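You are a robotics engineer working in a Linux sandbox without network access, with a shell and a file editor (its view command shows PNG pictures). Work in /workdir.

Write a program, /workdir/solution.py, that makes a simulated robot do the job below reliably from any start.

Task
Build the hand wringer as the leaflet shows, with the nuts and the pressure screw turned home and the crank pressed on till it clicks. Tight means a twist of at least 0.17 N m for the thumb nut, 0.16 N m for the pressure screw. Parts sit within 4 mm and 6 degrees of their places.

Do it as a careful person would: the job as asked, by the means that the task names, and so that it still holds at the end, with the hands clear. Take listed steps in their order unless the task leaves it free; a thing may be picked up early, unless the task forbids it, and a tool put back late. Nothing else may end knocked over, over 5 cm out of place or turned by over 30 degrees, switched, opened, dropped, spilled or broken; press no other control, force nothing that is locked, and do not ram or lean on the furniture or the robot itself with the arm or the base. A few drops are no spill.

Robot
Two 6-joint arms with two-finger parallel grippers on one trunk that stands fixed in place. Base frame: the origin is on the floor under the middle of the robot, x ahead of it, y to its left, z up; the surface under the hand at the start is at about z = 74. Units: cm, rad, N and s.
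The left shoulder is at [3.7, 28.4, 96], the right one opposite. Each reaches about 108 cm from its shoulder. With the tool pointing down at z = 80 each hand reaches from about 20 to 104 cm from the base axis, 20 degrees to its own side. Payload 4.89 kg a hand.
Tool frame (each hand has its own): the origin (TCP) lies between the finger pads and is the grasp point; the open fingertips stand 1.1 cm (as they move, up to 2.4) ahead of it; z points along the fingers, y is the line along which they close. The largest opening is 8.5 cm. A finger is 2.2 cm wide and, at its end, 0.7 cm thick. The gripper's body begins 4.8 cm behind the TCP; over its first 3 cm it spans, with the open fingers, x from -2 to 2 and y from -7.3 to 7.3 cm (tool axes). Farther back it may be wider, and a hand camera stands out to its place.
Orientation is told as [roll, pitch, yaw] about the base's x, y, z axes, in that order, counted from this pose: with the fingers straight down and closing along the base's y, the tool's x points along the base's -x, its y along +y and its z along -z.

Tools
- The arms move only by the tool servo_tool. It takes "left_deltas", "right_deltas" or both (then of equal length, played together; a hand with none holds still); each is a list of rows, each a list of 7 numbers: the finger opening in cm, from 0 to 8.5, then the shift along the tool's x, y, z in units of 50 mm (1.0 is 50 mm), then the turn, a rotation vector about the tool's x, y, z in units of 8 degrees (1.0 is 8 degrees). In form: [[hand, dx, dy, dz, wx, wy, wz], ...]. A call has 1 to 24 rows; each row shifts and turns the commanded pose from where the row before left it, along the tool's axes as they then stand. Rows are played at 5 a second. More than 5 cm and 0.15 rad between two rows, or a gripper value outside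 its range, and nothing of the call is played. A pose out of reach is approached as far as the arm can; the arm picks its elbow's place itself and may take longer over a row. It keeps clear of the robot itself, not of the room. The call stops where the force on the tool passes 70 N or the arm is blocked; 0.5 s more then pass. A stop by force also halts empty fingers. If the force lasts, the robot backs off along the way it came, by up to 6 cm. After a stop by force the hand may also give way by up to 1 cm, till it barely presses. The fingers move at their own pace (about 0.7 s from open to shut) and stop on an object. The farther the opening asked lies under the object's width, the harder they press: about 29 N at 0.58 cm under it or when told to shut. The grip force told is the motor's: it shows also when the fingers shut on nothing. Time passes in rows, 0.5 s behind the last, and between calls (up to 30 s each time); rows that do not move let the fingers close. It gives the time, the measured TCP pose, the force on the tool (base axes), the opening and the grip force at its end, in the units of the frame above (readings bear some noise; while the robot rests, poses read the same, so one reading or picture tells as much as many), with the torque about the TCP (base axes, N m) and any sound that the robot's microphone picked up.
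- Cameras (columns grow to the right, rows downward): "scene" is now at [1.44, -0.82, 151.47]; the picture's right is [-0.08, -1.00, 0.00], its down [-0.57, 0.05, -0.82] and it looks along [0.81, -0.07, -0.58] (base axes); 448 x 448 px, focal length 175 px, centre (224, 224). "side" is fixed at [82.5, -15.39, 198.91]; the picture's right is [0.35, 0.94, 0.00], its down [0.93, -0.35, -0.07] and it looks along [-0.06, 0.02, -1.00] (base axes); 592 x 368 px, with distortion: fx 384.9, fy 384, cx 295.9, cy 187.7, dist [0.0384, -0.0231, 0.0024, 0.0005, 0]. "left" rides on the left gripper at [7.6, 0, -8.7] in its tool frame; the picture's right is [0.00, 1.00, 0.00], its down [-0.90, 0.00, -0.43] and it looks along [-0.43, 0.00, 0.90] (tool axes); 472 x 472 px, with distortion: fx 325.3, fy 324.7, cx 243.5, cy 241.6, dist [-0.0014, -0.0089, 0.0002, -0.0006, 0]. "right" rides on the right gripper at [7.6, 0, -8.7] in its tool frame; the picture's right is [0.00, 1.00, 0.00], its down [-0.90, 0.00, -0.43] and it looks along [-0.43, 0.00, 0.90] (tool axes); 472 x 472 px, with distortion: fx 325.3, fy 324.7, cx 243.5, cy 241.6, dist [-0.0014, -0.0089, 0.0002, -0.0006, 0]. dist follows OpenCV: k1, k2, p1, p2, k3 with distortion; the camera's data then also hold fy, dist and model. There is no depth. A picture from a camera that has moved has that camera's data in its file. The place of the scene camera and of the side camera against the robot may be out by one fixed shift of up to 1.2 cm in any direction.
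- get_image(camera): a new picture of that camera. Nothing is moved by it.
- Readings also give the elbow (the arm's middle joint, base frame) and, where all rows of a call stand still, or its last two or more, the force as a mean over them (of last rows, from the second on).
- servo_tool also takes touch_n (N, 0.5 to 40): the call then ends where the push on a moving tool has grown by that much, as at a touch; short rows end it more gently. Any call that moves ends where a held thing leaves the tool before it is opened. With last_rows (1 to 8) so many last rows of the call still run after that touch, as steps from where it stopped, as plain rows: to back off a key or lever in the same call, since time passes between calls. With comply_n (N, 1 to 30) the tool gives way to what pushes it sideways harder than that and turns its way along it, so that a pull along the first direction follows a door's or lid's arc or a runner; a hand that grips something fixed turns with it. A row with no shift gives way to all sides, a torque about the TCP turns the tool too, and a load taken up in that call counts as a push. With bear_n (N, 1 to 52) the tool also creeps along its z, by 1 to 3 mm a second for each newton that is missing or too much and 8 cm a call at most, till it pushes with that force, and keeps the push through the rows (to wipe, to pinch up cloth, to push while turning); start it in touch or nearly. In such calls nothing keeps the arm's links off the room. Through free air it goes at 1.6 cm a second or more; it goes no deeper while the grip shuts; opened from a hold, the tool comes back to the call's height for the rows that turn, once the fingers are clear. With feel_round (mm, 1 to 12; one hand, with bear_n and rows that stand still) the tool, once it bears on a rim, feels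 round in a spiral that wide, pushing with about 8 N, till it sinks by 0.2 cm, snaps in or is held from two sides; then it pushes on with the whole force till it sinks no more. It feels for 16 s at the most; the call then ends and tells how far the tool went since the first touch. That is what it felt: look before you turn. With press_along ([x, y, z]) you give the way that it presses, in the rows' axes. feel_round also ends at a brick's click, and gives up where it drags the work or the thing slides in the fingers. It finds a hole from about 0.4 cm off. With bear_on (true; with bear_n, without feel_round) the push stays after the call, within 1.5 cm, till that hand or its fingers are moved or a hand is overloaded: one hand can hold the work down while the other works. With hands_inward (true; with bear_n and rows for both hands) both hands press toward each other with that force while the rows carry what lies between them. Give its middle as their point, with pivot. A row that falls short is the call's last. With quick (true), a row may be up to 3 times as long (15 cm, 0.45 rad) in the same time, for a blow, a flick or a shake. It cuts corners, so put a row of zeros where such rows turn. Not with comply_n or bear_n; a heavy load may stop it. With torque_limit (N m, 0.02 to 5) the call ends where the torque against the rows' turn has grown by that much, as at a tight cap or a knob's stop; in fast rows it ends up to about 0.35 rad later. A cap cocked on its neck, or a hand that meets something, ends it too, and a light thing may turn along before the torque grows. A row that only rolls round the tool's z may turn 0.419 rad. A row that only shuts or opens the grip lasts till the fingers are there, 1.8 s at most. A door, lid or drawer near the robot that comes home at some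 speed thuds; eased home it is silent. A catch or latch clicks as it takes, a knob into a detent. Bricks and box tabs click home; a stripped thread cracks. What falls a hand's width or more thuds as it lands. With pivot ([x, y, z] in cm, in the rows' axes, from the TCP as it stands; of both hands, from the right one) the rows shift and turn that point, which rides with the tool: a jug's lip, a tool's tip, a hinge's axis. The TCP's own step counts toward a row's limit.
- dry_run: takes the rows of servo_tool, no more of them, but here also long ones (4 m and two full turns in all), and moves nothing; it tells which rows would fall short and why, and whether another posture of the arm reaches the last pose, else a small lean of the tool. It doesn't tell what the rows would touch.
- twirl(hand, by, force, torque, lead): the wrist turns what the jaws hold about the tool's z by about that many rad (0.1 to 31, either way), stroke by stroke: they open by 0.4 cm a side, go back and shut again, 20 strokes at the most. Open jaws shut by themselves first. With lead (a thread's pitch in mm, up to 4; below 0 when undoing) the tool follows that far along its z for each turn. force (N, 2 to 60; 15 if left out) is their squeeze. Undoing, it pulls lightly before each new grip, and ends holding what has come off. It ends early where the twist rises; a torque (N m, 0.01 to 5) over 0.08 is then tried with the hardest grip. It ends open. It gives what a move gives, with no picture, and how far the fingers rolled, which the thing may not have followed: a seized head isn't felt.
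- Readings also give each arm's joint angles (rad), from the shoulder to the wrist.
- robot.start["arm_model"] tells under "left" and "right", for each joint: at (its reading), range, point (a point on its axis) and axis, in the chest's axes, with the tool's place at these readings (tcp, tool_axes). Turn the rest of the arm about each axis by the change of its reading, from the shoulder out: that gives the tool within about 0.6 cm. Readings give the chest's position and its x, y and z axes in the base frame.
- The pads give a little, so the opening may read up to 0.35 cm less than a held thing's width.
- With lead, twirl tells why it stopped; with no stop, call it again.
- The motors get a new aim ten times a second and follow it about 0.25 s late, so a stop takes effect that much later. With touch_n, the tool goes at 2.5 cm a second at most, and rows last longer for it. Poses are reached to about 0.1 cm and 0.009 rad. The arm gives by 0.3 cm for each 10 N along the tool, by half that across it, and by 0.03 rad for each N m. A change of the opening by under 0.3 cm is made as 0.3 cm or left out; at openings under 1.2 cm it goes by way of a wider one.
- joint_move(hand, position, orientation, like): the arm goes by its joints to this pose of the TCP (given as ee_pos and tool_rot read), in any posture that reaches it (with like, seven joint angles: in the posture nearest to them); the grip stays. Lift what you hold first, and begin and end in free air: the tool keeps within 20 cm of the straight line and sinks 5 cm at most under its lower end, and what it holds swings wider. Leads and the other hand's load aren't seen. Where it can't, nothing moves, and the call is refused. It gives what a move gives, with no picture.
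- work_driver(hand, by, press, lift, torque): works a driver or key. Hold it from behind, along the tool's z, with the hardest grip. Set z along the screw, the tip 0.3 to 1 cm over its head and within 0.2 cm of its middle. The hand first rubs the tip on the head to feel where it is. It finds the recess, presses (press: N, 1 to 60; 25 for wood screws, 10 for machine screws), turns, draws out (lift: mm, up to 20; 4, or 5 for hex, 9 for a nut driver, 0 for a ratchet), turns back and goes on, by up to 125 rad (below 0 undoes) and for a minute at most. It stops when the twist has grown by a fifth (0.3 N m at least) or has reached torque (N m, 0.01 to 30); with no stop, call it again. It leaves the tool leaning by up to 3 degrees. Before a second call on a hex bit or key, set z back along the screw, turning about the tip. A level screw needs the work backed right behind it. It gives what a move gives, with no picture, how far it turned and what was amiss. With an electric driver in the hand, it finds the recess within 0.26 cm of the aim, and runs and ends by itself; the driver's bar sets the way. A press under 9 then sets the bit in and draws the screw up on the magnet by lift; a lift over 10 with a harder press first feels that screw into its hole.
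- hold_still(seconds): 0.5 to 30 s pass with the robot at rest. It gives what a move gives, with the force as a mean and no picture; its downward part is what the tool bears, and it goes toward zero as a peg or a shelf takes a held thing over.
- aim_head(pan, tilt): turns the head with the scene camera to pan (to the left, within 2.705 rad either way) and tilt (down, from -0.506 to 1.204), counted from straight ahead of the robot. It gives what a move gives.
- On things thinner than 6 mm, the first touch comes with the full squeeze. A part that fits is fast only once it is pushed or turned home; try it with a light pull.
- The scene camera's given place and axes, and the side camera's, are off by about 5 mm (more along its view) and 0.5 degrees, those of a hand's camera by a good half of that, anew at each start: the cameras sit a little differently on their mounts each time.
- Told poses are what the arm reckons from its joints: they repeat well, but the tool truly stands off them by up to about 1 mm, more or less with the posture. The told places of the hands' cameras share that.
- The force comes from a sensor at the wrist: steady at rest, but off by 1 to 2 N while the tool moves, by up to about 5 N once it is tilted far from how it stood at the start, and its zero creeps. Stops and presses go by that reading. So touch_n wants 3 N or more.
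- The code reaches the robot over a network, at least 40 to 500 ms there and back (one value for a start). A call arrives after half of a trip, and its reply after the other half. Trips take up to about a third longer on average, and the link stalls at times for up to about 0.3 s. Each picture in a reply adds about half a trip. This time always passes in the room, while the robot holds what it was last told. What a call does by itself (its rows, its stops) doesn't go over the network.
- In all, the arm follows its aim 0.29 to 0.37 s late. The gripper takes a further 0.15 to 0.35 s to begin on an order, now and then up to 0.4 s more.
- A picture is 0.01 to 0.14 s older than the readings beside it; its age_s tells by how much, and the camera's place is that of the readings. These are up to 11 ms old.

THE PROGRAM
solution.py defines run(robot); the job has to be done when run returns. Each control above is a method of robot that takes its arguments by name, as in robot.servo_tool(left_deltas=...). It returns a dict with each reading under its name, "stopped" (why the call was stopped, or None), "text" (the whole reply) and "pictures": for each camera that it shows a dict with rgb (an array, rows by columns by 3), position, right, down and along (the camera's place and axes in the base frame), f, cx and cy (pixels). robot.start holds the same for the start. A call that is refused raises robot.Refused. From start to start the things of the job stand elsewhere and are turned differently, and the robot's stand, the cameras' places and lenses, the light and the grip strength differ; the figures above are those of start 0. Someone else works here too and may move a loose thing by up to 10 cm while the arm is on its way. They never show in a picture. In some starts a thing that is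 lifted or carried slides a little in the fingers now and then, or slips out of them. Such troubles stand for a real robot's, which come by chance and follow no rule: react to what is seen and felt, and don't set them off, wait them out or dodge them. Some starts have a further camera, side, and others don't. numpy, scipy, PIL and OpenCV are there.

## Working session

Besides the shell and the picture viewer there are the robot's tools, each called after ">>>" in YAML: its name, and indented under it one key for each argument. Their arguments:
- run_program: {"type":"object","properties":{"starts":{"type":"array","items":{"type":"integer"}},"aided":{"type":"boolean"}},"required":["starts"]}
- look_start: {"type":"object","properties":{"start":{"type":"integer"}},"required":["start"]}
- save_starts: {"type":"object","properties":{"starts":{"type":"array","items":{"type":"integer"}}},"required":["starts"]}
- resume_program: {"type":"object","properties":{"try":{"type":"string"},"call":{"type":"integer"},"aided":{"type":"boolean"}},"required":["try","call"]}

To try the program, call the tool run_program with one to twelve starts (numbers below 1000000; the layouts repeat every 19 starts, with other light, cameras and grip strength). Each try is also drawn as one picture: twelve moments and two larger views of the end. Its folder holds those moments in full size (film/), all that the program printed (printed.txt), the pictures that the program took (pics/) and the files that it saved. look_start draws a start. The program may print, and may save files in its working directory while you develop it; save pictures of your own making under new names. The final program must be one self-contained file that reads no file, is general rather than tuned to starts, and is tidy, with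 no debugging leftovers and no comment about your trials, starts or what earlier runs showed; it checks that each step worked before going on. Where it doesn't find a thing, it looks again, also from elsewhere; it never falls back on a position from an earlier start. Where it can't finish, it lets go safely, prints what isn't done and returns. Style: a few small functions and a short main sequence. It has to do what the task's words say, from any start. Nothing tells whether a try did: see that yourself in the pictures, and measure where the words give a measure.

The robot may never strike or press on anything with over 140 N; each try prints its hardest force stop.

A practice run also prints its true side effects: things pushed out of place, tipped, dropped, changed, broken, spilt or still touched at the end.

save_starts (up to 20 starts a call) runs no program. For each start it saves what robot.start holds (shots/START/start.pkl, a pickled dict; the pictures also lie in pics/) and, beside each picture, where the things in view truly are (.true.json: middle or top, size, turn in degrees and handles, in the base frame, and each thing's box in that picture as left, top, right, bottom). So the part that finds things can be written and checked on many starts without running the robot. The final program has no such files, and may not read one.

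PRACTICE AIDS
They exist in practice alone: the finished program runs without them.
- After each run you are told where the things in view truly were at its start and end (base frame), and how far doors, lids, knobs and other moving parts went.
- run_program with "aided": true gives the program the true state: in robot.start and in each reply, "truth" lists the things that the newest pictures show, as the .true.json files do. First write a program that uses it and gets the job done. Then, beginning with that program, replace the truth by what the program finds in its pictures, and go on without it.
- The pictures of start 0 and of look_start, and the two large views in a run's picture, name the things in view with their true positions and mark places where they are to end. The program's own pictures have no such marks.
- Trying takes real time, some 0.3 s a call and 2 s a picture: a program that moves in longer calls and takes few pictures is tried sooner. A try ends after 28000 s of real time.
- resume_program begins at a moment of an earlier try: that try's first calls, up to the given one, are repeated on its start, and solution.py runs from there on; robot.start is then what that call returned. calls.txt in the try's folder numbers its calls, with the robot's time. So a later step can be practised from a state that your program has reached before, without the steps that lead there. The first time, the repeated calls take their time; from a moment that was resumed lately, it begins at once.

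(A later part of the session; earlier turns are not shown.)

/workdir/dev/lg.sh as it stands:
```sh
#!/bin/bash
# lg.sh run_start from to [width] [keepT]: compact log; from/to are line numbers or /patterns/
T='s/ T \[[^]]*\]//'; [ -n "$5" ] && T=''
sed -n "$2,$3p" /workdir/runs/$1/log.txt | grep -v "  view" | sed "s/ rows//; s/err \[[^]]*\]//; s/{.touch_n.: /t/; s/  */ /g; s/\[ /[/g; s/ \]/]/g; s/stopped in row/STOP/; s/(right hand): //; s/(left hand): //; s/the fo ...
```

>>> run_program:
  starts: [0,6,15,4,10,14]
  aided: true

```text
start 0: the program ran to its end; ended at 509 s after 267 calls; force stops 0; side effects: none; picture: runs/028_start0/film.png
truly, at the start (base frame, cm): wringer frame middle [87.9, -12.1, 84.9], turned -91.0 degrees; drip pan middle [71.1, -41.9, 74.9], turned 5.0 degrees; bronze bearing middle [73.0, -7.0, 74.9], turned -173.0 degrees; bronze bearing middle [65.8, -24.2, 74.9], turned -106.0 degrees; middle bearing middle [61.4, -5.5, 75.9], turned -72.0 degrees; middle bearing middle [61.9, 2.1, 75.9], turned -150.0 degrees; top bearing middle [72.2, -24.5, 75.1], turned -142.0 degrees; top bearing middle [68.6, -31.4, 75.1], turned 71.0 degrees; drive roller middle [80.9, 7.9, 76.7], turned 92.0 degrees; top roller middle [79.4, 14.9, 76.7], turned -88.0 degrees; leaf spring middle [83.9, 40.6, 75.6], turned 171.0 degrees; thrust cup middle [62.5, -34.6, 74.7], turned -179.0 degrees; top bridge middle [77.0, 25.6, 75.0], turned -4.0 degrees; feed board middle [78.3, -49.4, 74.5], turned -1.0 degrees; feed board middle [82.2, -60.9, 74.5], turned 173.0 degrees; thumb nut middle [67.7, -4.8, 74.7], turned -39.0 degrees
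truly, at the end (base frame, cm): wringer frame middle [75.9, -21.0, 84.9], turned -86.0 degrees; drip pan middle [71.1, -41.9, 74.9], turned 5.0 degrees; bronze bearing middle [74.0, 22.3, 74.9], turned 90.0 degrees; bronze bearing middle [64.0, -61.8, 74.9], turned 90.0 degrees; middle bearing middle [61.4, -5.5, 75.9], turned -72.0 degrees; middle bearing middle [61.9, 2.1, 75.9], turned -150.0 degrees; top bearing middle [72.0, -66.8, 75.1], turned 90.0 degrees; top bearing middle [64.0, -55.9, 75.1], turned 90.0 degrees; drive roller middle [80.9, 7.9, 76.7], turned 92.0 degrees; top roller middle [79.4, 14.9, 76.7], turned -88.0 degrees; leaf spring middle [83.9, 40.6, 75.6], turned 171.0 degrees; thrust cup middle [62.5, -34.6, 74.7], turned -179.0 degrees; top bridge middle [76.0, -21.0, 94.2], turned 94.0 degrees; feed board middle [78.3, -49.4, 74.5], turned -1.0 degrees; feed board middle [82.2, -60.9, 74.5], turned 173.0 degrees; thumb nut middle [67.7, -4.8, 74.7], turned -39.0 degrees
steps 5 time 509.1 cpu 44

start 6: the program ran to its end; ended at 414 s after 188 calls; force stops 0; side effects: none; picture: runs/028_start6/film.png
truly, at the start (base frame, cm): wringer frame middle [77.9, -23.9, 84.9], turned 178.0 degrees; drip pan middle [52.1, -47.4, 74.9], turned 3.0 degrees; bronze bearing middle [41.6, 3.1, 74.9], turned -172.0 degrees; bronze bearing middle [52.1, -28.9, 74.9], turned 69.0 degrees; middle bearing middle [56.5, -9.3, 75.9], turned -147.0 degrees; middle bearing middle [42.8, -12.2, 75.9], turned 173.0 degrees; top bearing middle [58.7, -21.2, 75.1], turned -106.0 degrees; top bearing middle [52.8, -35.0, 75.1], turned -101.0 degrees; drive roller middle [60.8, 1.5, 76.7], turned 90.0 degrees; top roller middle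 [59.5, 8.6, 76.7], turned -90.0 degrees; leaf spring middle [64.2, 30.0, 75.6], turned 7.0 degrees; thrust cup middle [50.3, -17.1, 74.7], turned -155.0 degrees; top bridge middle [57.8, 18.2, 75.0], turned 0.0 degrees; feed board middle [55.2, -55.3, 74.5], turned 1.0 degrees; feed board middle [56.1, -70.3, 74.5], turned -44.0 degrees; thumb nut middle [42.2, -30.5, 74.7], turned 90.0 degrees
truly, at the end (base frame, cm): wringer frame middle [76.2, -25.3, 84.9], turned 180.0 degrees; drip pan middle [52.1, -47.4, 74.9], turned 3.0 degrees; bronze bearing middle [41.6, 3.1, 74.9], turned -172.0 degrees; bronze bearing middle [52.1, -28.9, 74.9], turned 69.0 degrees; middle bearing middle [56.5, -9.3, 75.9], turned -147.0 degrees; middle bearing middle [42.8, -12.2, 75.9], turned 173.0 degrees; top bearing middle [63.1, -6.1, 75.1], turned 90.0 degrees; top bearing middle [52.8, -35.0, 75.1], turned -101.0 degrees; drive roller middle [60.8, 1.5, 76.7], turned 90.0 degrees; top roller middle [59.5, 8.6, 76.7], turned -90.0 degrees; leaf spring middle [64.2, 30.0, 75.6], turned 7.0 degrees; thrust cup middle [50.3, -17.1, 74.7], turned -155.0 degrees; top bridge middle [76.1, -25.3, 94.2], turned 0.0 degrees; feed board middle [55.2, -55.3, 74.5], turned 1.0 degrees; feed board middle [56.1, -70.3, 74.5], turned -44.0 degrees; thumb nut middle [42.2, -30.5, 74.7], turned 90.0 degrees
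Trouble: the bridge slipped out of the fingers.
steps 5 time 413.6 cpu 43

start 15: the program ran to its end; ended at 793 s after 351 calls; force stops 0; side effects: none; picture: runs/028_start15/film.png
truly, at the start (base frame, cm): wringer frame middle [84.4, -14.7, 84.9], turned -93.0 degrees; drip pan middle [64.1, -44.2, 74.9], turned 162.0 degrees; bronze bearing middle [57.7, 2.5, 74.9], turned -86.0 degrees; bronze bearing middle [58.0, -25.7, 74.9], turned 30.0 degrees; middle bearing middle [68.9, -10.2, 75.9], turned -116.0 degrees; middle bearing middle [60.5, -33.0, 75.9], turned -15.0 degrees; top bearing middle [56.4, 10.8, 75.1], turned 72.0 degrees; top bearing middle [70.2, -35.0, 75.1], turned 96.0 degrees; drive roller middle [78.3, 6.4, 76.7], turned 93.0 degrees; top roller middle [76.7, 13.4, 76.7], turned -87.0 degrees; leaf spring middle [74.6, 34.6, 75.6], turned 167.0 degrees; thrust cup middle [57.9, -10.8, 74.7], turned 121.0 degrees; top bridge middle [73.7, 22.7, 75.0], turned -4.0 degrees; feed board middle [105.4, -41.3, 74.5], turned 110.0 degrees; feed board middle [69.8, -54.7, 74.5], turned 3.0 degrees; thumb nut middle [67.4, -2.7, 74.7], turned 72.0 degrees
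truly, at the end (base frame, cm): wringer frame middle [72.9, -12.8, 84.9], turned -94.0 degrees; drip pan middle [64.1, -44.2, 74.9], turned 162.0 degrees; bronze bearing middle [57.7, 2.5, 74.9], turned -86.0 degrees; bronze bearing middle [58.0, -25.7, 74.9], turned 30.0 degrees; middle bearing middle [73.1, 21.2, 75.9], turned 90.0 degrees; middle bearing middle [60.5, -33.0, 75.9], turned -15.0 degrees; top bearing middle [56.4, 10.8, 75.1], turned 72.0 degrees; top bearing middle [70.2, -35.0, 75.1], turned 96.0 degrees; drive roller middle [78.3, 6.4, 76.7], turned 93.0 degrees; top roller middle [76.7, 13.4, 76.7], turned -87.0 degrees; leaf spring middle [74.6, 34.6, 75.6], turned 167.0 degrees; thrust cup middle [57.9, -10.8, 74.7], turned 121.0 degrees; top bridge middle [73.0, -12.7, 94.2], turned 86.0 degrees; feed board middle [105.4, -41.3, 74.5], turned 110.0 degrees; feed board middle [69.8, -54.7, 74.5], turned 3.0 degrees; thumb nut middle [66.0, 19.3, 74.7], turned 73.0 degrees
Trouble: the thumb nut slipped out of the fingers.
steps 5 time 792.8 cpu 60

start 4: the program ran to its end; ended at 362 s after 194 calls; force stops 0; side effects: none; picture: runs/028_start4/film.png
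truly, at the start (base frame, cm): wringer frame middle [82.7, -18.1, 84.9], turned -98.0 degrees; drip pan middle [61.6, -46.4, 74.9], turned -177.0 degrees; bronze bearing middle [56.8, -4.9, 74.9], turned -109.0 degrees; bronze bearing middle [60.3, -17.5, 74.9], turned -74.0 degrees; middle bearing middle [58.2, -25.4, 75.9], turned -91.0 degrees; middle bearing middle [65.3, -6.8, 75.9], turned 167.0 degrees; top bearing middle [67.1, -22.7, 75.1], turned -11.0 degrees; top bearing middle [56.3, -33.3, 75.1], turned -105.0 degrees; drive roller middle [70.4, 1.6, 76.7], turned 91.0 degrees; top roller middle [69.1, 8.7, 76.7], turned -89.0 degrees; leaf spring middle [76.7, 35.6, 75.6], turned 165.0 degrees; thrust cup middle [66.2, -30.9, 74.7], turned 15.0 degrees; top bridge middle [76.9, 17.8, 75.0], turned 2.0 degrees; feed board middle [70.7, -54.1, 74.5], turned 2.0 degrees; feed board middle [73.8, -71.5, 74.5], turned 48.0 degrees; thumb nut middle [76.8, 25.0, 74.7], turned -87.0 degrees
truly, at the end (base frame, cm): wringer frame middle [76.0, -21.6, 84.9], turned -96.0 degrees; drip pan middle [61.6, -46.4, 74.9], turned -177.0 degrees; bronze bearing middle [56.8, -4.9, 74.9], turned -109.0 degrees; bronze bearing middle [60.3, -17.5, 74.9], turned -74.0 degrees; middle bearing middle [58.2, -25.4, 75.9], turned -91.0 degrees; middle bearing middle [65.3, -6.8, 75.9], turned 167.0 degrees; top bearing middle [92.0, -41.0, 75.1], turned 0.0 degrees; top bearing middle [56.3, -33.3, 75.1], turned -105.0 degrees; drive roller middle [70.4, 1.6, 76.7], turned 91.0 degrees; top roller middle [69.1, 8.7, 76.7], turned -89.0 degrees; leaf spring middle [76.7, 35.6, 75.6], turned 165.0 degrees; thrust cup middle [56.9, -11.8, 74.7], turned -83.0 degrees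; top bridge middle [76.1, -21.5, 94.2], turned 84.0 degrees; feed board middle [70.7, -54.1, 74.5], turned 2.0 degrees; feed board middle [73.8, -71.5, 74.5], turned 48.0 degrees; thumb nut middle [76.8, 25.0, 74.7], turned -87.0 degrees
steps 5 time 361.7 cpu 40

start 10: the program ran to its end; ended at 624 s after 308 calls; force stops 0; side effects: none; picture: runs/028_start10/film.png
truly, at the start (base frame, cm): wringer frame middle [88.6, -5.7, 84.9], turned -90.0 degrees; drip pan middle [69.7, -37.5, 74.9], turned -4.0 degrees; bronze bearing middle [75.1, 1.5, 74.9], turned -50.0 degrees; bronze bearing middle [77.0, -27.2, 74.9], turned -114.0 degrees; middle bearing middle [69.6, -30.0, 75.9], turned 43.0 degrees; middle bearing middle [63.1, 6.0, 75.9], turned -106.0 degrees; top bearing middle [65.8, -9.9, 75.1], turned -77.0 degrees; top bearing middle [62.7, -26.7, 75.1], turned 66.0 degrees; drive roller middle [81.0, 12.8, 76.7], turned 90.0 degrees; top roller middle [79.8, 19.9, 76.7], turned -90.0 degrees; leaf spring middle [82.5, 41.4, 75.6], turned -2.0 degrees; thrust cup middle [69.1, -5.2, 74.7], turned -82.0 degrees; top bridge middle [72.1, 31.6, 75.0], turned 1.0 degrees; feed board middle [77.8, -45.5, 74.5], turned 0.0 degrees; feed board middle [81.2, -56.3, 74.5], turned -1.0 degrees; thumb nut middle [76.2, -6.9, 74.7], turned 164.0 degrees
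truly, at the end (base frame, cm): wringer frame middle [70.3, -7.3, 84.9], turned -89.0 degrees; drip pan middle [69.7, -37.5, 74.9], turned -4.0 degrees; bronze bearing middle [85.7, 27.9, 74.9], turned -90.0 degrees; bronze bearing middle [77.0, -27.2, 74.9], turned -114.0 degrees; middle bearing middle [69.6, -30.0, 75.9], turned 43.0 degrees; middle bearing middle [63.7, 29.8, 75.9], turned -90.0 degrees; top bearing middle [77.6, 27.9, 75.1], turned 90.0 degrees; top bearing middle [62.7, -26.7, 75.1], turned 66.0 degrees; drive roller middle [81.0, 12.8, 76.7], turned 90.0 degrees; top roller middle [79.8, 19.9, 76.7], turned -90.0 degrees; leaf spring middle [82.5, 41.4, 75.6], turned -2.0 degrees; thrust cup middle [62.8, 17.8, 74.7], turned 106.0 degrees; top bridge middle [70.3, -7.3, 94.2], turned -89.0 degrees; feed board middle [77.8, -45.5, 74.5], turned 0.0 degrees; feed board middle [81.2, -56.3, 74.5], turned -1.0 degrees; thumb nut middle [70.6, 26.9, 74.7], turned 125.0 degrees
steps 5 time 623.7 cpu 45

start 14: the program ran to its end; ended at 606 s after 327 calls; force stops 0; side effects: none; picture: runs/028_start14/film.png
truly, at the start (base frame, cm): wringer frame middle [86.8, -6.8, 84.9], turned -85.0 degrees; drip pan middle [70.5, -38.9, 74.9], turned 7.0 degrees; bronze bearing middle [73.7, 5.6, 74.9], turned -88.0 degrees; bronze bearing middle [69.7, -29.2, 74.9], turned -135.0 degrees; middle bearing middle [62.8, -31.1, 75.9], turned 116.0 degrees; middle bearing middle [64.8, -3.4, 75.9], turned -75.0 degrees; top bearing middle [73.5, -1.9, 75.1], turned -67.0 degrees; top bearing middle [68.6, -14.4, 75.1], turned -154.0 degrees; drive roller middle [80.1, 12.0, 76.7], turned 90.0 degrees; top roller middle [78.8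, 19.1, 76.7], turned -90.0 degrees; leaf spring middle [76.3, 38.3, 75.6], turned -13.0 degrees; thrust cup middle [70.5, -8.3, 74.7], turned 164.0 degrees; top bridge middle [76.2, 27.9, 75.0], turned 0.0 degrees; feed board middle [76.6, -47.0, 74.5], turned 3.0 degrees; feed board middle [92.6, -62.8, 74.5], turned 139.0 degrees; thumb nut middle [62.6, -10.6, 74.7], turned 168.0 degrees
truly, at the end (base frame, cm): wringer frame middle [71.0, -8.5, 84.9], turned -85.0 degrees; drip pan middle [70.5, -38.9, 74.9], turned 7.0 degrees; bronze bearing middle [75.0, 26.7, 74.9], turned 90.0 degrees; bronze bearing middle [69.7, -29.2, 74.9], turned -135.0 degrees; middle bearing middle [62.8, -31.1, 75.9], turned 116.0 degrees; middle bearing middle [70.0, 31.8, 75.9], turned 90.0 degrees; top bearing middle [82.9, 26.8, 75.1], turned -90.0 degrees; top bearing middle [62.0, 22.7, 75.1], turned 0.0 degrees; drive roller middle [80.1, 12.0, 76.7], turned 90.0 degrees; top roller middle [78.8, 19.1, 76.7], turned -90.0 degrees; leaf spring middle [76.3, 38.3, 75.6], turned -13.0 degrees; thrust cup middle [61.9, 14.9, 74.7], turned 46.0 degrees; top bridge middle [71.1, -8.6, 94.2], turned -85.0 degrees; feed board middle [76.6, -47.0, 74.5], turned 3.0 degrees; feed board middle [92.6, -62.8, 74.5], turned 139.0 degrees; thumb nut middle [68.0, 25.7, 74.7], turned 167.0 degrees
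Trouble: the fingers touched something on the way to the thumb nut.
steps 5 time 605.5 cpu 51
```

```bash
cd /workdir; for s in 0 6; do n=$(grep -n "frame plan" runs/028_start$s/log.txt | tail -1 | cut -d: -f1); dev/lg.sh 028_start$s $((n-26)) $((n)) 150 | grep -v "sight"; echo; done; grep -h "^sight" runs/028_*/log.txt | grep -v "sight frame" | python3 -c "
import sys,re,collections
d=collections.defaultdict(list)
for l in sys.stdin:
    m=re.match(r'sight (.*?) \[.*?\] ([\d.]+) (\d+) .* ends ([\d.]+) (\d+)',l)
    if m: d[m[1]].append((float(m[2]),float(m[4]),int(m[5])))
for k,v in d.items(): print(k,len(v),'min score',min(x[0] for x in v),'min ends',min(x[1] for x in v),'len',min(x[2] for x in v),max(x[2] for x in v))
"
```

```text
 466.3 l 11 t6} at [81.18 -0.9 83.41] F [0.5 -0.5 0.6] open 2.56/2.60 grip 0 
 468.3 l 3 at [81.18 -0.88 83.4] F [-0.2 0.3 0.] open 1.20/0.20 grip 28 
 471.0 r 10 t6} at [80.82 -23.26 83.31] F [0.8 2.3 1.1] open 2.65/2.60 grip 0 
 472.7 r 3 at [80.84 -23.18 83.3] F [0. 4.4 2.1] open 1.20/0.20 grip 26 
 473.9 l 2 at [81.47 -0.9 83.71] F [-7.6 2.5 -7.] open 1.20/0.20 grip 29 
 473.9 r 2 at [81.14 -23.19 83.64] F [-7.1 2.2 -8.5] open 1.20/0.20 grip 26 
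 479.4 l 24 at [74.12 -5.93 83.71] F [3. 6.6 -9.3] open 1.25/0.20 grip 29 
 479.4 r 24 at [73.94 -28.26 84.03] F [7. 11.9 -5.9] open 1.25/0.20 grip 28 
 484.1 l 20 at [67.66 -10.45 83.79] F [2.5 8.8 -6.9] open 1.36/0.20 grip 29 
 484.1 r 20 at [67.58 -32.78 84.18] F [9.8 12.1 -5.4] open 1.20/0.20 grip 26 
 485.2 l 2 at [67.47 -10.43 83.76] F [14.5 6.5 3.1] open 1.32/0.20 grip 28 
 485.2 r 2 at [67.24 -32.82 84.07] F [17.7 12.8 8.7] open 1.20/0.20 grip 26 
 487.4 l 3 at [67.48 -10.4 83.75] F [0.5 -0.4 -0.5] open 2.56/2.60 grip 0 
 489.9 r 3 at [67.23 -32.82 84.07] F [1.1 1.9 0.6] open 2.60/2.60 grip 0 
 491.8 l 5 at [66.9 -10.75 88.52] F [0.8 -0.1 -0.6] open 2.56/2.60 grip 0 
 491.8 r 5 at [66.65 -33.15 88.51] F [-0.3 1.1 0.1] open 2.60/2.60 grip 0 
 497.2 l 23 at [41.91 58.04 110.24] F [0.3 -0.6 -1.] open 2.56/2.60 grip 0 
 501.1 r 16 at [69.65 -13.19 108.03] F [-0.4 1.1 0.9] open 8.53/8.50 grip 0 
 504.4 r 7 at [69.01 -32.78 107.68] F [-0.4 1.7 1.6] open 8.53/8.50 grip 0 
frame 0.37 [75.86 -21.06 74.04] [0.1 0.1 -86.2]
frame plan [75.86 -21.06 74.04] [0.1 0.1 -86.2] -> [75.86 -21.06 74.04] [0.1 0.1 -86.2] []

 362.7 r 16 at [66.38 -30.47 88.32] F [1.5 0.4 1.2] open 2.55/2.60 grip 0 
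 370.2 l 11 t6} at [66.95 -16.56 83.37] F [-0.5 -0.5 -0.6] open 2.55/2.60 grip 0 
 372.3 l 3 at [66.93 -16.56 83.36] F [-1.8 -0.4 -0.3] open 1.19/0.20 grip 30 
 375.4 r 10 t6} at [66.36 -30.48 83.36] F [1.1 0.5 0.8] open 2.55/2.60 grip 0 
 377.6 r 3 at [66.37 -30.48 83.36] F [2.1 0.2 0.8] open 1.19/0.20 grip 30 
 379.1 l 2 at [67.05 -16.59 83.62] F [-7. -0.3 -10.5] open 1.19/0.20 grip 30 
 379.1 r 2 at [66.51 -30.51 83.61] F [-3.4 -2.6 -10.8] open 1.19/0.20 grip 30 
 381.8 l 8 at [65.19 -18.37 83.66] F [-3. 4.6 -11.3] open 1.19/0.20 grip 30 
 381.8 r 8 at [65.03 -32.33 83.64] F [14.3 5.2 -17.9] open 1.22/0.20 grip 30 
 383.2 l 2 at [65.06 -18.41 83.43] F [4. 2.4 -3.1] open 1.19/0.20 grip 30 
 383.2 r 2 at [64.88 -32.35 83.43] F [17.6 5.9 -4.3] open 1.19/0.20 grip 30 
 386.2 l 3 at [65.1 -18.41 83.4] F [-0.7 -0.8 -0.8] open 2.55/2.60 grip 0 
 388.6 r 3 at [64.89 -32.35 83.43] F [1.5 1.2 0.8] open 2.58/2.60 grip 0 
 390.6 l 5 at [64.87 -18.53 88.44] F [-1.3 -0.7 -1.2] open 2.58/2.60 grip 0 
 390.6 r 5 at [64.36 -32.47 88.4] F [1.7 0.8 0.1] open 2.58/2.60 grip 0 
 396.6 l 24 at [42.05 58.08 109.8] F [-0.6 -0.6 -0.4] open 2.55/2.60 grip 0 
 397.9 l 1 at [42.06 58.07 109.81] F [-0.5 -1. -0.5] open 2.55/2.60 grip 0 
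 402.8 r 19 at [77.34 -22.92 107.7] F [0.3 -0.6 -0.1] open 8.53/8.50 grip 0 
 407.2 r 7 at [59.35 -22.25 107.63] F [1. -0.2 -0.2] open 8.53/8.50 grip 0 
frame 0.46 [76.16 -25.46 74.08] [0.2 0. 179.8]
frame plan [76.16 -25.46 74.08] [0.2 0. 179.8] -> [76.16 -25.46 74.08] [0.2 0. 179.8] []

bridge 20 min score 0.54 min ends 0.51 len 71 146
top bearing 14 min score 0.57 min ends 0.59 len 45 62
bronze bearing 8 min score 0.45 min ends 0.48 len 46 73
thumb nut 31 min score 0.3 min ends 0.3 len 25 35
crank 2 min score 0.51 min ends 0.52 len 54 68
pressure screw 2 min score 0.34 min ends 0.27 len 46 57
thrust cup 6 min score 0.49 min ends 0.5 len 22 28
middle bearing 6 min score 0.6 min ends 0.57 len 55 93
```

```bash
cd /workdir && for s in 6 15 14; do n=$(grep -n "TROUBLE" runs/028_start$s/log.txt | head -1 | cut -d: -f1); dev/lg.sh 028_start$s $((n-12)) $((n+32)) 170 | grep -v " r [0-9]* at.*open 8\.[45]./8.50" | grep -v " l [0-9]* at.*open 8\.[45]./8.50"; echo; done
```

```text
carry bridge right 0 [0. 0. 1.1] [77.85 -23.9 95.92] [-1.798e+02 1.000e-01 1.780e+02]
 199.3 r 24 at [61.62 6.72 101.03] F [-0.4 0.4 0.5] open 5.00/5.00 grip 0 
 203.4 r 15 at [57.68 18.17 88.98] F [-0.7 -0.3 0.6] open 5.00/5.00 grip 0 
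sight bridge [0.063 -0.04 0.018 0. 0. 0.001] 0.58 233 [57.81 18.19 73.92] [-0. -0. 0.1] ends 0.51 106
 210.4 r 19 t6} at [57.85 18.2 79.54] F [0.5 -0.1 0.8] open 5.00/5.00 grip 0 
sight bridge [-0.079 0.03 0.114 -0. 0.001 0.] 0.61 291 [57.73 18.22 74.04] [-0. 0.1 0.1] ends 0.59 146
 214.6 r 6 t6} at [57.71 18.22 76.59] F [0.5 -0.3 0.7] open 5.00/5.00 grip 0 
 216.7 r 3 at [57.7 18.21 76.57] F [-0.5 -0.2 0.7] open 3.60/2.60 grip 29 
 218.5 r 4 at [57.75 18.18 80.62] F [0.4 0.1 -6.1] open 3.60/2.60 grip 29 
 220.5 r 22 at [57.68 18.27 94.92] F [-0.1 0.2 0.4] open 2.58/2.60 grip 0 STOP 5 the held thing left the tool; the commanded {'heard': 'thud'
TROUBLE the bridge slipped out of the fingers 220.5
 226.6 r 24 at [42.05 -58.05 110.07] F [0.5 -0.4 -0.5] open 2.58/2.60 grip 0 
found top roller 0.67 [59.38 8.6 76.7] [0. -0. -179.7]
found leaf spring 0.65 [64.12 30.03 73.98] [-0. -0. 6.7]
found bridge 0.64 [58.01 19.53 73.95] [0.000e+00 1.000e-01 -1.779e+02]
steel [-0.28, -0.59]
found drive roller 0.5 [59.44 1.53 76.64] [0. 0. 0.2]
found bronze bearing 0.33 [41.51 3.15 74.] [0. -0. -172.4]
carry bridge right 0 [0. 0. 1.1] [77.85 -23.9 95.92] [-179.8 0. 178.]
 261.0 r 24 at [58.01 19.5 89.17] F [0.4 -0.1 0.4] open 5.00/5.00 grip 0 
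 262.2 r 1 at [58. 19.5 89.17] F [-0.1 -0.3 0.5] open 5.00/5.00 grip 0 
sight bridge [-0.027 -0.015 0.04 0. -0.001 0.002] 0.61 232 [57.98 19.52 73.99] [0.000e+00 1.000e-01 -1.778e+02] ends 0.54 106
 269.3 r 20 t6} at [57.98 19.51 79.66] F [0.2 -0.3 0.9] open 5.00/5.00 grip 0 
sight bridge [0.022 0.013 0.074 -0. 0.003 0.] 0.61 290 [58. 19.53 74.06] [0. -0. -177.8] ends 0.58 144
 273.7 r 7 t6} at [58.04 19.52 76.69] F [0.1 0.2 0.6] open 5.00/5.00 grip 0 
 275.8 r 3 at [58.03 19.51 76.68] F [-0.1 -0.4 0.6] open 3.60/2.60 grip 30 
 277.6 r 4 at [58.03 19.57 80.69] F [-0.2 0. -6.6] open 3.60/2.60 grip 29 
 283.1 r 22 at [77.93 -23.9 100.89] F [-0.6 0.8 -6.5] open 3.60/2.60 grip 29 
held bridge ([0.01, -0.04, -0.06, -0.0, -0.0, 0.0], (0.47)) ([0.02, -0.04, -0.06, -0.0, -0.0, 0.0], (0.47)) 
sight frame [-0.119 0.104 -0.062 0.002 0.002 0.] 0.54 358 [77.77 -23.87 74.04] [1.00e-01 -0.00e+00 1.78e+02] ends 0.5 243
 286.7 r 2 at [77.81 -23.81 99.07] F [0.3 0.8 -5.6] open 3.60/2.60 grip 30 

stopover thumb nut right (0, 0) [71.97 -19.48 73.98] [0. -0. 76.2] -> [87. -50.8 74.] [0. 0. 0.]
 305.5 r 24 at [72.07 -19.48 83.27] F [0. -0.1 0.] open 3.87/3.84 grip 0 
 306.8 r 1 at [72.04 -19.48 83.3] F [0.3 0. 0.2] open 3.87/3.84 grip 0 
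sight thumb nut [-0.088 -0.096 -0.003 0. -0. 0.001] 0.55 39 [71.88 -19.57 73.97] [0. -0. 76.3] ends 0.54 29
 312.1 r 8 t6} at [71.88 -19.53 79.73] F [0.6 -0.7 0.2] open 3.87/3.84 grip 0 
sight thumb nut [0.003 0.053 -0.004 -0. -0. 0.005] 0.56 47 [71.88 -19.52 73.97] [-0. 0. 76.6] ends 0.54 35
 316.8 r 7 t6} at [71.87 -19.51 76.65] F [0.5 0. 0.5] open 3.87/3.84 grip 0 
 319.1 r 3 at [71.87 -19.51 76.66] F [0.9 0. 0.6] open 2.48/1.44 grip 34 
 321.1 r 4 at [71.85 -19.52 80.72] F [0.3 -0.2 -1.] open 2.48/1.44 grip 0 
 322.2 r 24 at [71.85 -19.51 81.54] F [0.1 -0.1 -0.1] open 1.41/1.44 grip 0 STOP 1 the held thing left the tool; the commanded 
TROUBLE the thumb nut slipped out of the fingers 322.2
found bronze bearing 0.62 [58.08 -25.64 74.] [-0. 0. 30.3]
found thrust cup 0.62 [58.01 -10.81 74.01] [-0. 0. -89.6]
found thumb nut 0.61 [65.35 -19.42 73.98] [0. 0. 38.2]
found thumb nut 0.61 [67.52 -2.67 73.99] [0. 0. -0.3]
found top bearing 0.58 [70.28 -34.94 73.99] [0. 0. 95.5]
found middle bearing 0.56 [60.61 -33.03 74.03] [0. -0. 165.4]
found middle bearing 0.55 [68.99 -10.22 73.99] [0. 0. -115.8]
found crank 0.47 [77.42 -31.43 75.11] [-90. 0. 1.3]
found pressure screw 0.4 [84.51 -35.89 74.89] [90. -0. 127.7]

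held thrust cup ([-0.1, 0.0, 0.06, 0.0, 0.0, -0.0], (0.57)) ([-0.19, -0.01, 0.16, -0.01, 0.04, -0.0], (0.7)) SLID
 306.8 l 4 t5} at [61.86 15. 78.25] F [0.1 0.4 -0.5] open 2.42/1.38 grip 36 
 309.5 l 9 t4} at [61.88 14.96 76.65] F [0.1 1.2 0.1] open 2.42/1.38 grip 36 STOP 9 touch
 311.2 l 3 at [61.88 14.97 76.65] F [-0.3 1.2 0.1] open 3.24/3.22 grip 0 
 313.9 l 4 t10} at [61.84 14.97 81.64] F [-0.2 0.1 -0.5] open 3.24/3.22 grip 0 
stopover thumb nut left (0, 0) [66.81 5.27 73.99] [-0. -0. -96.3] -> [61.98 21.76 74.] [0. 0. 0.]
 316.4 l 7 at [66.72 5.29 83.46] F [-0.6 1.4 -0.1] open 3.82/3.84 grip 0 
sight thumb nut [-0.209 -0.137 -0.004 -0. 0. -0.001] 0.54 38 [66.6 5.13 73.99] [-0. -0. -96.3] ends 0.58 25
 320.1 l 8 t6} at [66.63 5.18 80.05] F [-0.8 0.8 0.5] open 3.82/3.84 grip 0 STOP 8 touch
 321.2 l 2 at [66.6 5.17 84.06] F [0. 1.1 -0.5] open 3.82/3.84 grip 0 
TROUBLE the fingers touched something on the way to the thumb nut 321.2
found thumb nut 0.67 [62.75 -10.75 73.99] [-0. 0. -0.3]
found top roller 0.5 [78.99 19.18 76.67] [0. 0. 0.3]
found bronze bearing 0.46 [73.87 5.38 73.99] [-0. 0. -88.1]
found thumb nut 0.45 [66.81 4.92 73.98] [0. -0. 37.9]
found thrust cup 0.42 [62.06 14.89 73.99] [0. -0. -147.5]
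found top bearing 0.39 [73.62 -2.15 74.] [-0. 0. 112.2]
steel [-0.25, -0.59]
found drive roller 0.37 [78.98 12.1 76.68] [-0. 0. 0.4]
found middle bearing 0.36 [67.49 1.13 73.98] [-0. 0. -77.]
frame plan [87. -6.92 73.92] [0.2 -0.1 -85.4] -> [69. -8.92 73.92] [0.2 -0.1 -85.4] ['top bearing', 'thumb nut', 'bronze bearing', 'thumb nut', 'top bearing', 'middle bea
stopover top bearing left (0, 0) [68.93 -14.55 73.97] [-0. -0. -154.7] -> [61.98 22.76 74.] [0. 0. 0.]
 361.4 l 24 at [68.8 -14.55 84.76] F [-0.1 0.6 -0.5] open 4.29/4.32 grip 0 
 362.3 l 1 at [68.82 -14.5 84.75] F [-0.4 1.1 -0.3] open 4.29/4.32 grip 0 
sight top bearing [-0.263 0.154 -0.006 0. -0. 0.01] 0.63 68 [68.66 -14.4 73.97] [-0. -0. -154.1] ends 0.63 45
 366.1 l 9 t6} at [68.74 -14.43 80.37] F [-0.2 0.4 0.2] open 4.29/4.32 grip 0 
sight top bearing [0.026 -0.034 -0.008 0. 0. 0.] 0.59 87 [68.69 -14.43 73.96] [-0. -0. -154.1] ends 0.63 58
 369.4 l 7 t6} at [68.69 -14.42 77.35] F [-0.3 0.9 -0.1] open 4.29/4.32 grip 0 
 371.4 l 3 at [68.69 -14.43 77.36] F [-0.3 0.8 0.2] open 2.92/1.92 grip 39 
 372.9 l 4 at [68.68 -14.42 81.36] F [-0.6 0.3 -1.4] open 2.92/1.92 grip 39 
 378.5 l 24 at [62.07 22.8 85.5] F [-0.1 0.2 -0.5] open 2.92/1.92 grip 39 
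```

```bash
cd /workdir && n=$(grep -n "TROUBLE" runs/028_start15/log.txt | head -1 | cut -d: -f1); sed -n "$n,\$p" runs/028_start15/log.txt | grep -E "^found|view|^frame|stopover|^sight thumb" | awk '/view/{v=$2; if(!f){f=v}; next} {if(f){print "views",f,"-",v; f=0}; print}' | cut -c1-150 | head -60
```

```text
views 41 - 44
found bronze bearing 0.62 [ 58.08 -25.64  74.  ] [-0.   0.  30.3]
found thrust cup 0.62 [ 58.01 -10.81  74.01] [ -0.    0.  -89.6]
found thumb nut 0.61 [ 65.35 -19.42  73.98] [ 0.   0.  38.2]
found thumb nut 0.61 [67.52 -2.67 73.99] [ 0.   0.  -0.3]
found top bearing 0.58 [ 70.28 -34.94  73.99] [ 0.   0.  95.5]
found middle bearing 0.56 [ 60.61 -33.03  74.03] [  0.   -0.  165.4]
found middle bearing 0.55 [ 68.99 -10.22  73.99] [   0.     0.  -115.8]
found crank 0.47 [ 77.42 -31.43  75.11] [-90.    0.    1.3]
found pressure screw 0.4 [ 84.51 -35.89  74.89] [ 90.   -0.  127.7]
views 45 - 68
found thumb nut 0.35 [ 71.19 -19.33  75.22] [ 90.    0.  -93.4]
frame plan [ 84.39 -14.7   73.96] [  0.   0. -93.] -> [ 72.39 -12.7   73.96] [  0.   0. -93.] ['thumb nut', 'thumb nut', 'middle bearing', 'thumb nut'
stopover thumb nut right (0, 0) [ 65.35 -19.42  73.98] [ 0.   0.  38.2] -> [60.  16.2 74. ] [0. 0. 0.]
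views 69 - 69
sight thumb nut [-0.073 -0.025 -0.002  0.     0.    -0.004] 0.5 39 [ 65.27 -19.45  73.98] [ 0.   0.  37.9] ends 0.53 27
views 70 - 70
sight thumb nut [-0.005  0.012 -0.005  0.     0.     0.003] 0.56 47 [ 65.27 -19.43  73.97] [ 0.   0.  38.1] ends 0.54 34
views 71 - 71
stopover thumb nut left (0, 0) [67.52 -2.67 73.99] [ 0.   0.  -0.3] -> [66.  19.2 74. ] [0. 0. 0.]
views 72 - 72
sight thumb nut [-0.176 -0.046 -0.007  0.     0.    -0.003] 0.57 38 [67.35 -2.72 73.99] [ 0.   0.  -0.4] ends 0.57 27
views 73 - 73
sight thumb nut [ 0.008  0.02  -0.012  0.     0.    -0.004] 0.57 47 [67.35 -2.7  73.98] [ 0.   0.  -0.7] ends 0.57 33
views 74 - 74
stopover middle bearing left (0, 0) [ 68.99 -10.22  73.99] [   0.     0.  -115.8] -> [73.  21.2 74. ] [ 0.  0. 90.]
views 75 - 77
stopover thumb nut right (0, 0) [ 71.19 -19.33  75.22] [ 90.    0.  -93.4] -> [ 87.   -50.05  75.22] [90.  0.  0.]
views 78 - 78
sight thumb nut [-0.092  0.005 -0.002  0.     0.    -0.022] 0.31 42 [ 71.1  -19.33  75.22] [ 90.    0.  -94.6] ends 0.3 26
views 79 - 79
sight thumb nut [ 0.037 -0.082 -0.001  0.     0.    -0.02 ] 0.3 53 [ 71.13 -19.41  75.22] [ 90.    0.  -95.7] ends 0.35 33
views 80 - 84
frame 0.4 [ 74.24 -12.83  74.  ] [ -0.    0.  -94.1]
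frame plan [ 74.24 -12.83  74.  ] [ -0.    0.  -94.1] -> [ 72.24 -12.83  74.  ] [ -0.    0.  -94.1] []
views 85 - 88
frame 0.47 [ 72.8  -12.79  74.02] [ -0.1   0.  -94.1]
frame plan [ 72.8  -12.79  74.02] [ -0.1   0.  -94.1] -> [ 72.8  -12.79  74.02] [ -0.1   0.  -94.1] []
```

```bash
cd /workdir && cat dev/tmp/sv.py; cat dev/mont.py; python3 - <<'EOF'
import sys;sys.path.insert(0,'dev')
import cv2
from mont import mont
ims=[cv2.resize(cv2.imread('runs/028_start15/over/%s'%n),None,fx=1,fy=1) for n in ('078_thumb nut.jpg','079_thumb nut.jpg','070_thumb nut.jpg')]
import numpy as np
h=max(i.shape[0] for i in ims)
cv2.imwrite('dev/tmp/a.png',np.hstack([cv2.copyMakeBorder(i,0,h-i.shape[0],0,5,0) for i in ims]))
EOF
```

```text
"sv.py out run n n n: montage of views (rotated)"
import sys,pickle,cv2,numpy as np
sys.path.insert(0,'/workdir/dev')
from mont import mont
ims=[]
for a in sys.argv[2:]:
    if not a.isdigit(): run=a;continue
    d=pickle.load(open('/workdir/runs/%s/views/%03d.pk'%(run,int(a)),'rb'))
    im=cv2.rotate(d['rgb'][:,:,::-1].copy(),cv2.ROTATE_180);cv2.putText(im,a,(5,20),0,.6,(255,255,255),2);ims.append(im)
n=min(3,len(ims));ims+=[ims[0]*0]*(-len(ims)%n)
cv2.imwrite(sys.argv[1],np.vstack([np.hstack(ims[k:k+n]) for k in range(0,len(ims),n)]))
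import sys, cv2, numpy as np
def mont(files, out, cols=3, scale=1.0, labels=None):
    ims=[cv2.imread(f) if isinstance(f,str) else f for f in files]
    ims=[cv2.resize(i,None,fx=scale,fy=scale,interpolation=cv2.INTER_CUBIC if scale>1 else cv2.INTER_AREA) for i in ims]
    h=max(i.shape[0] for i in ims); w=max(i.shape[1] for i in ims)
    rows=(len(ims)+cols-1)//cols
    M=np.zeros((rows*h,cols*w,3),np.uint8)
    for k,i in enumerate(ims):
        r,c=divmod(k,cols); M[r*h:r*h+i.shape[0],c*w:c*w+i.shape[1]]=i
        lab=labels[k] if labels else (files[k][-28:] if isinstance(files[k],str) else str(k))
        cv2.putText(M,lab,(c*w+3,r*h+14),0,0.45,(0,0,0),3);cv2.putText(M,lab,(c*w+3,r*h+14),0,0.45,(0,255,255),1)
    cv2.imwrite(out,M)
if __name__=='__main__':
    mont(sys.argv[4:],sys.argv[1],int(sys.argv[2]),float(sys.argv[3]))
```

View /workdir/dev/tmp/a.png

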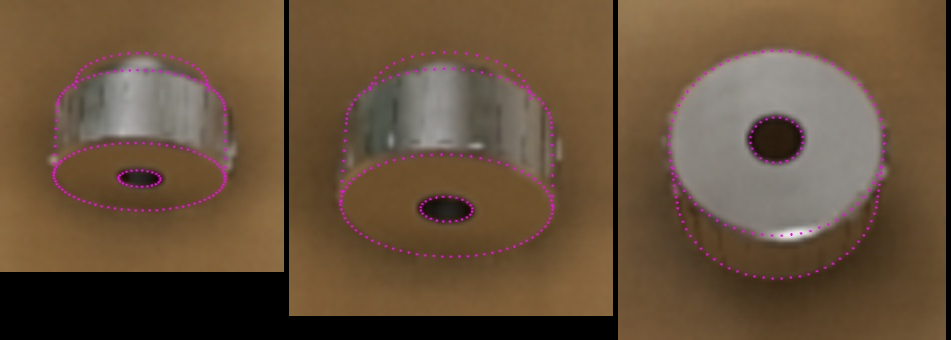

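```bash
cd /workdir && python3 dev/build.py dev
```

```text
(no output)
```

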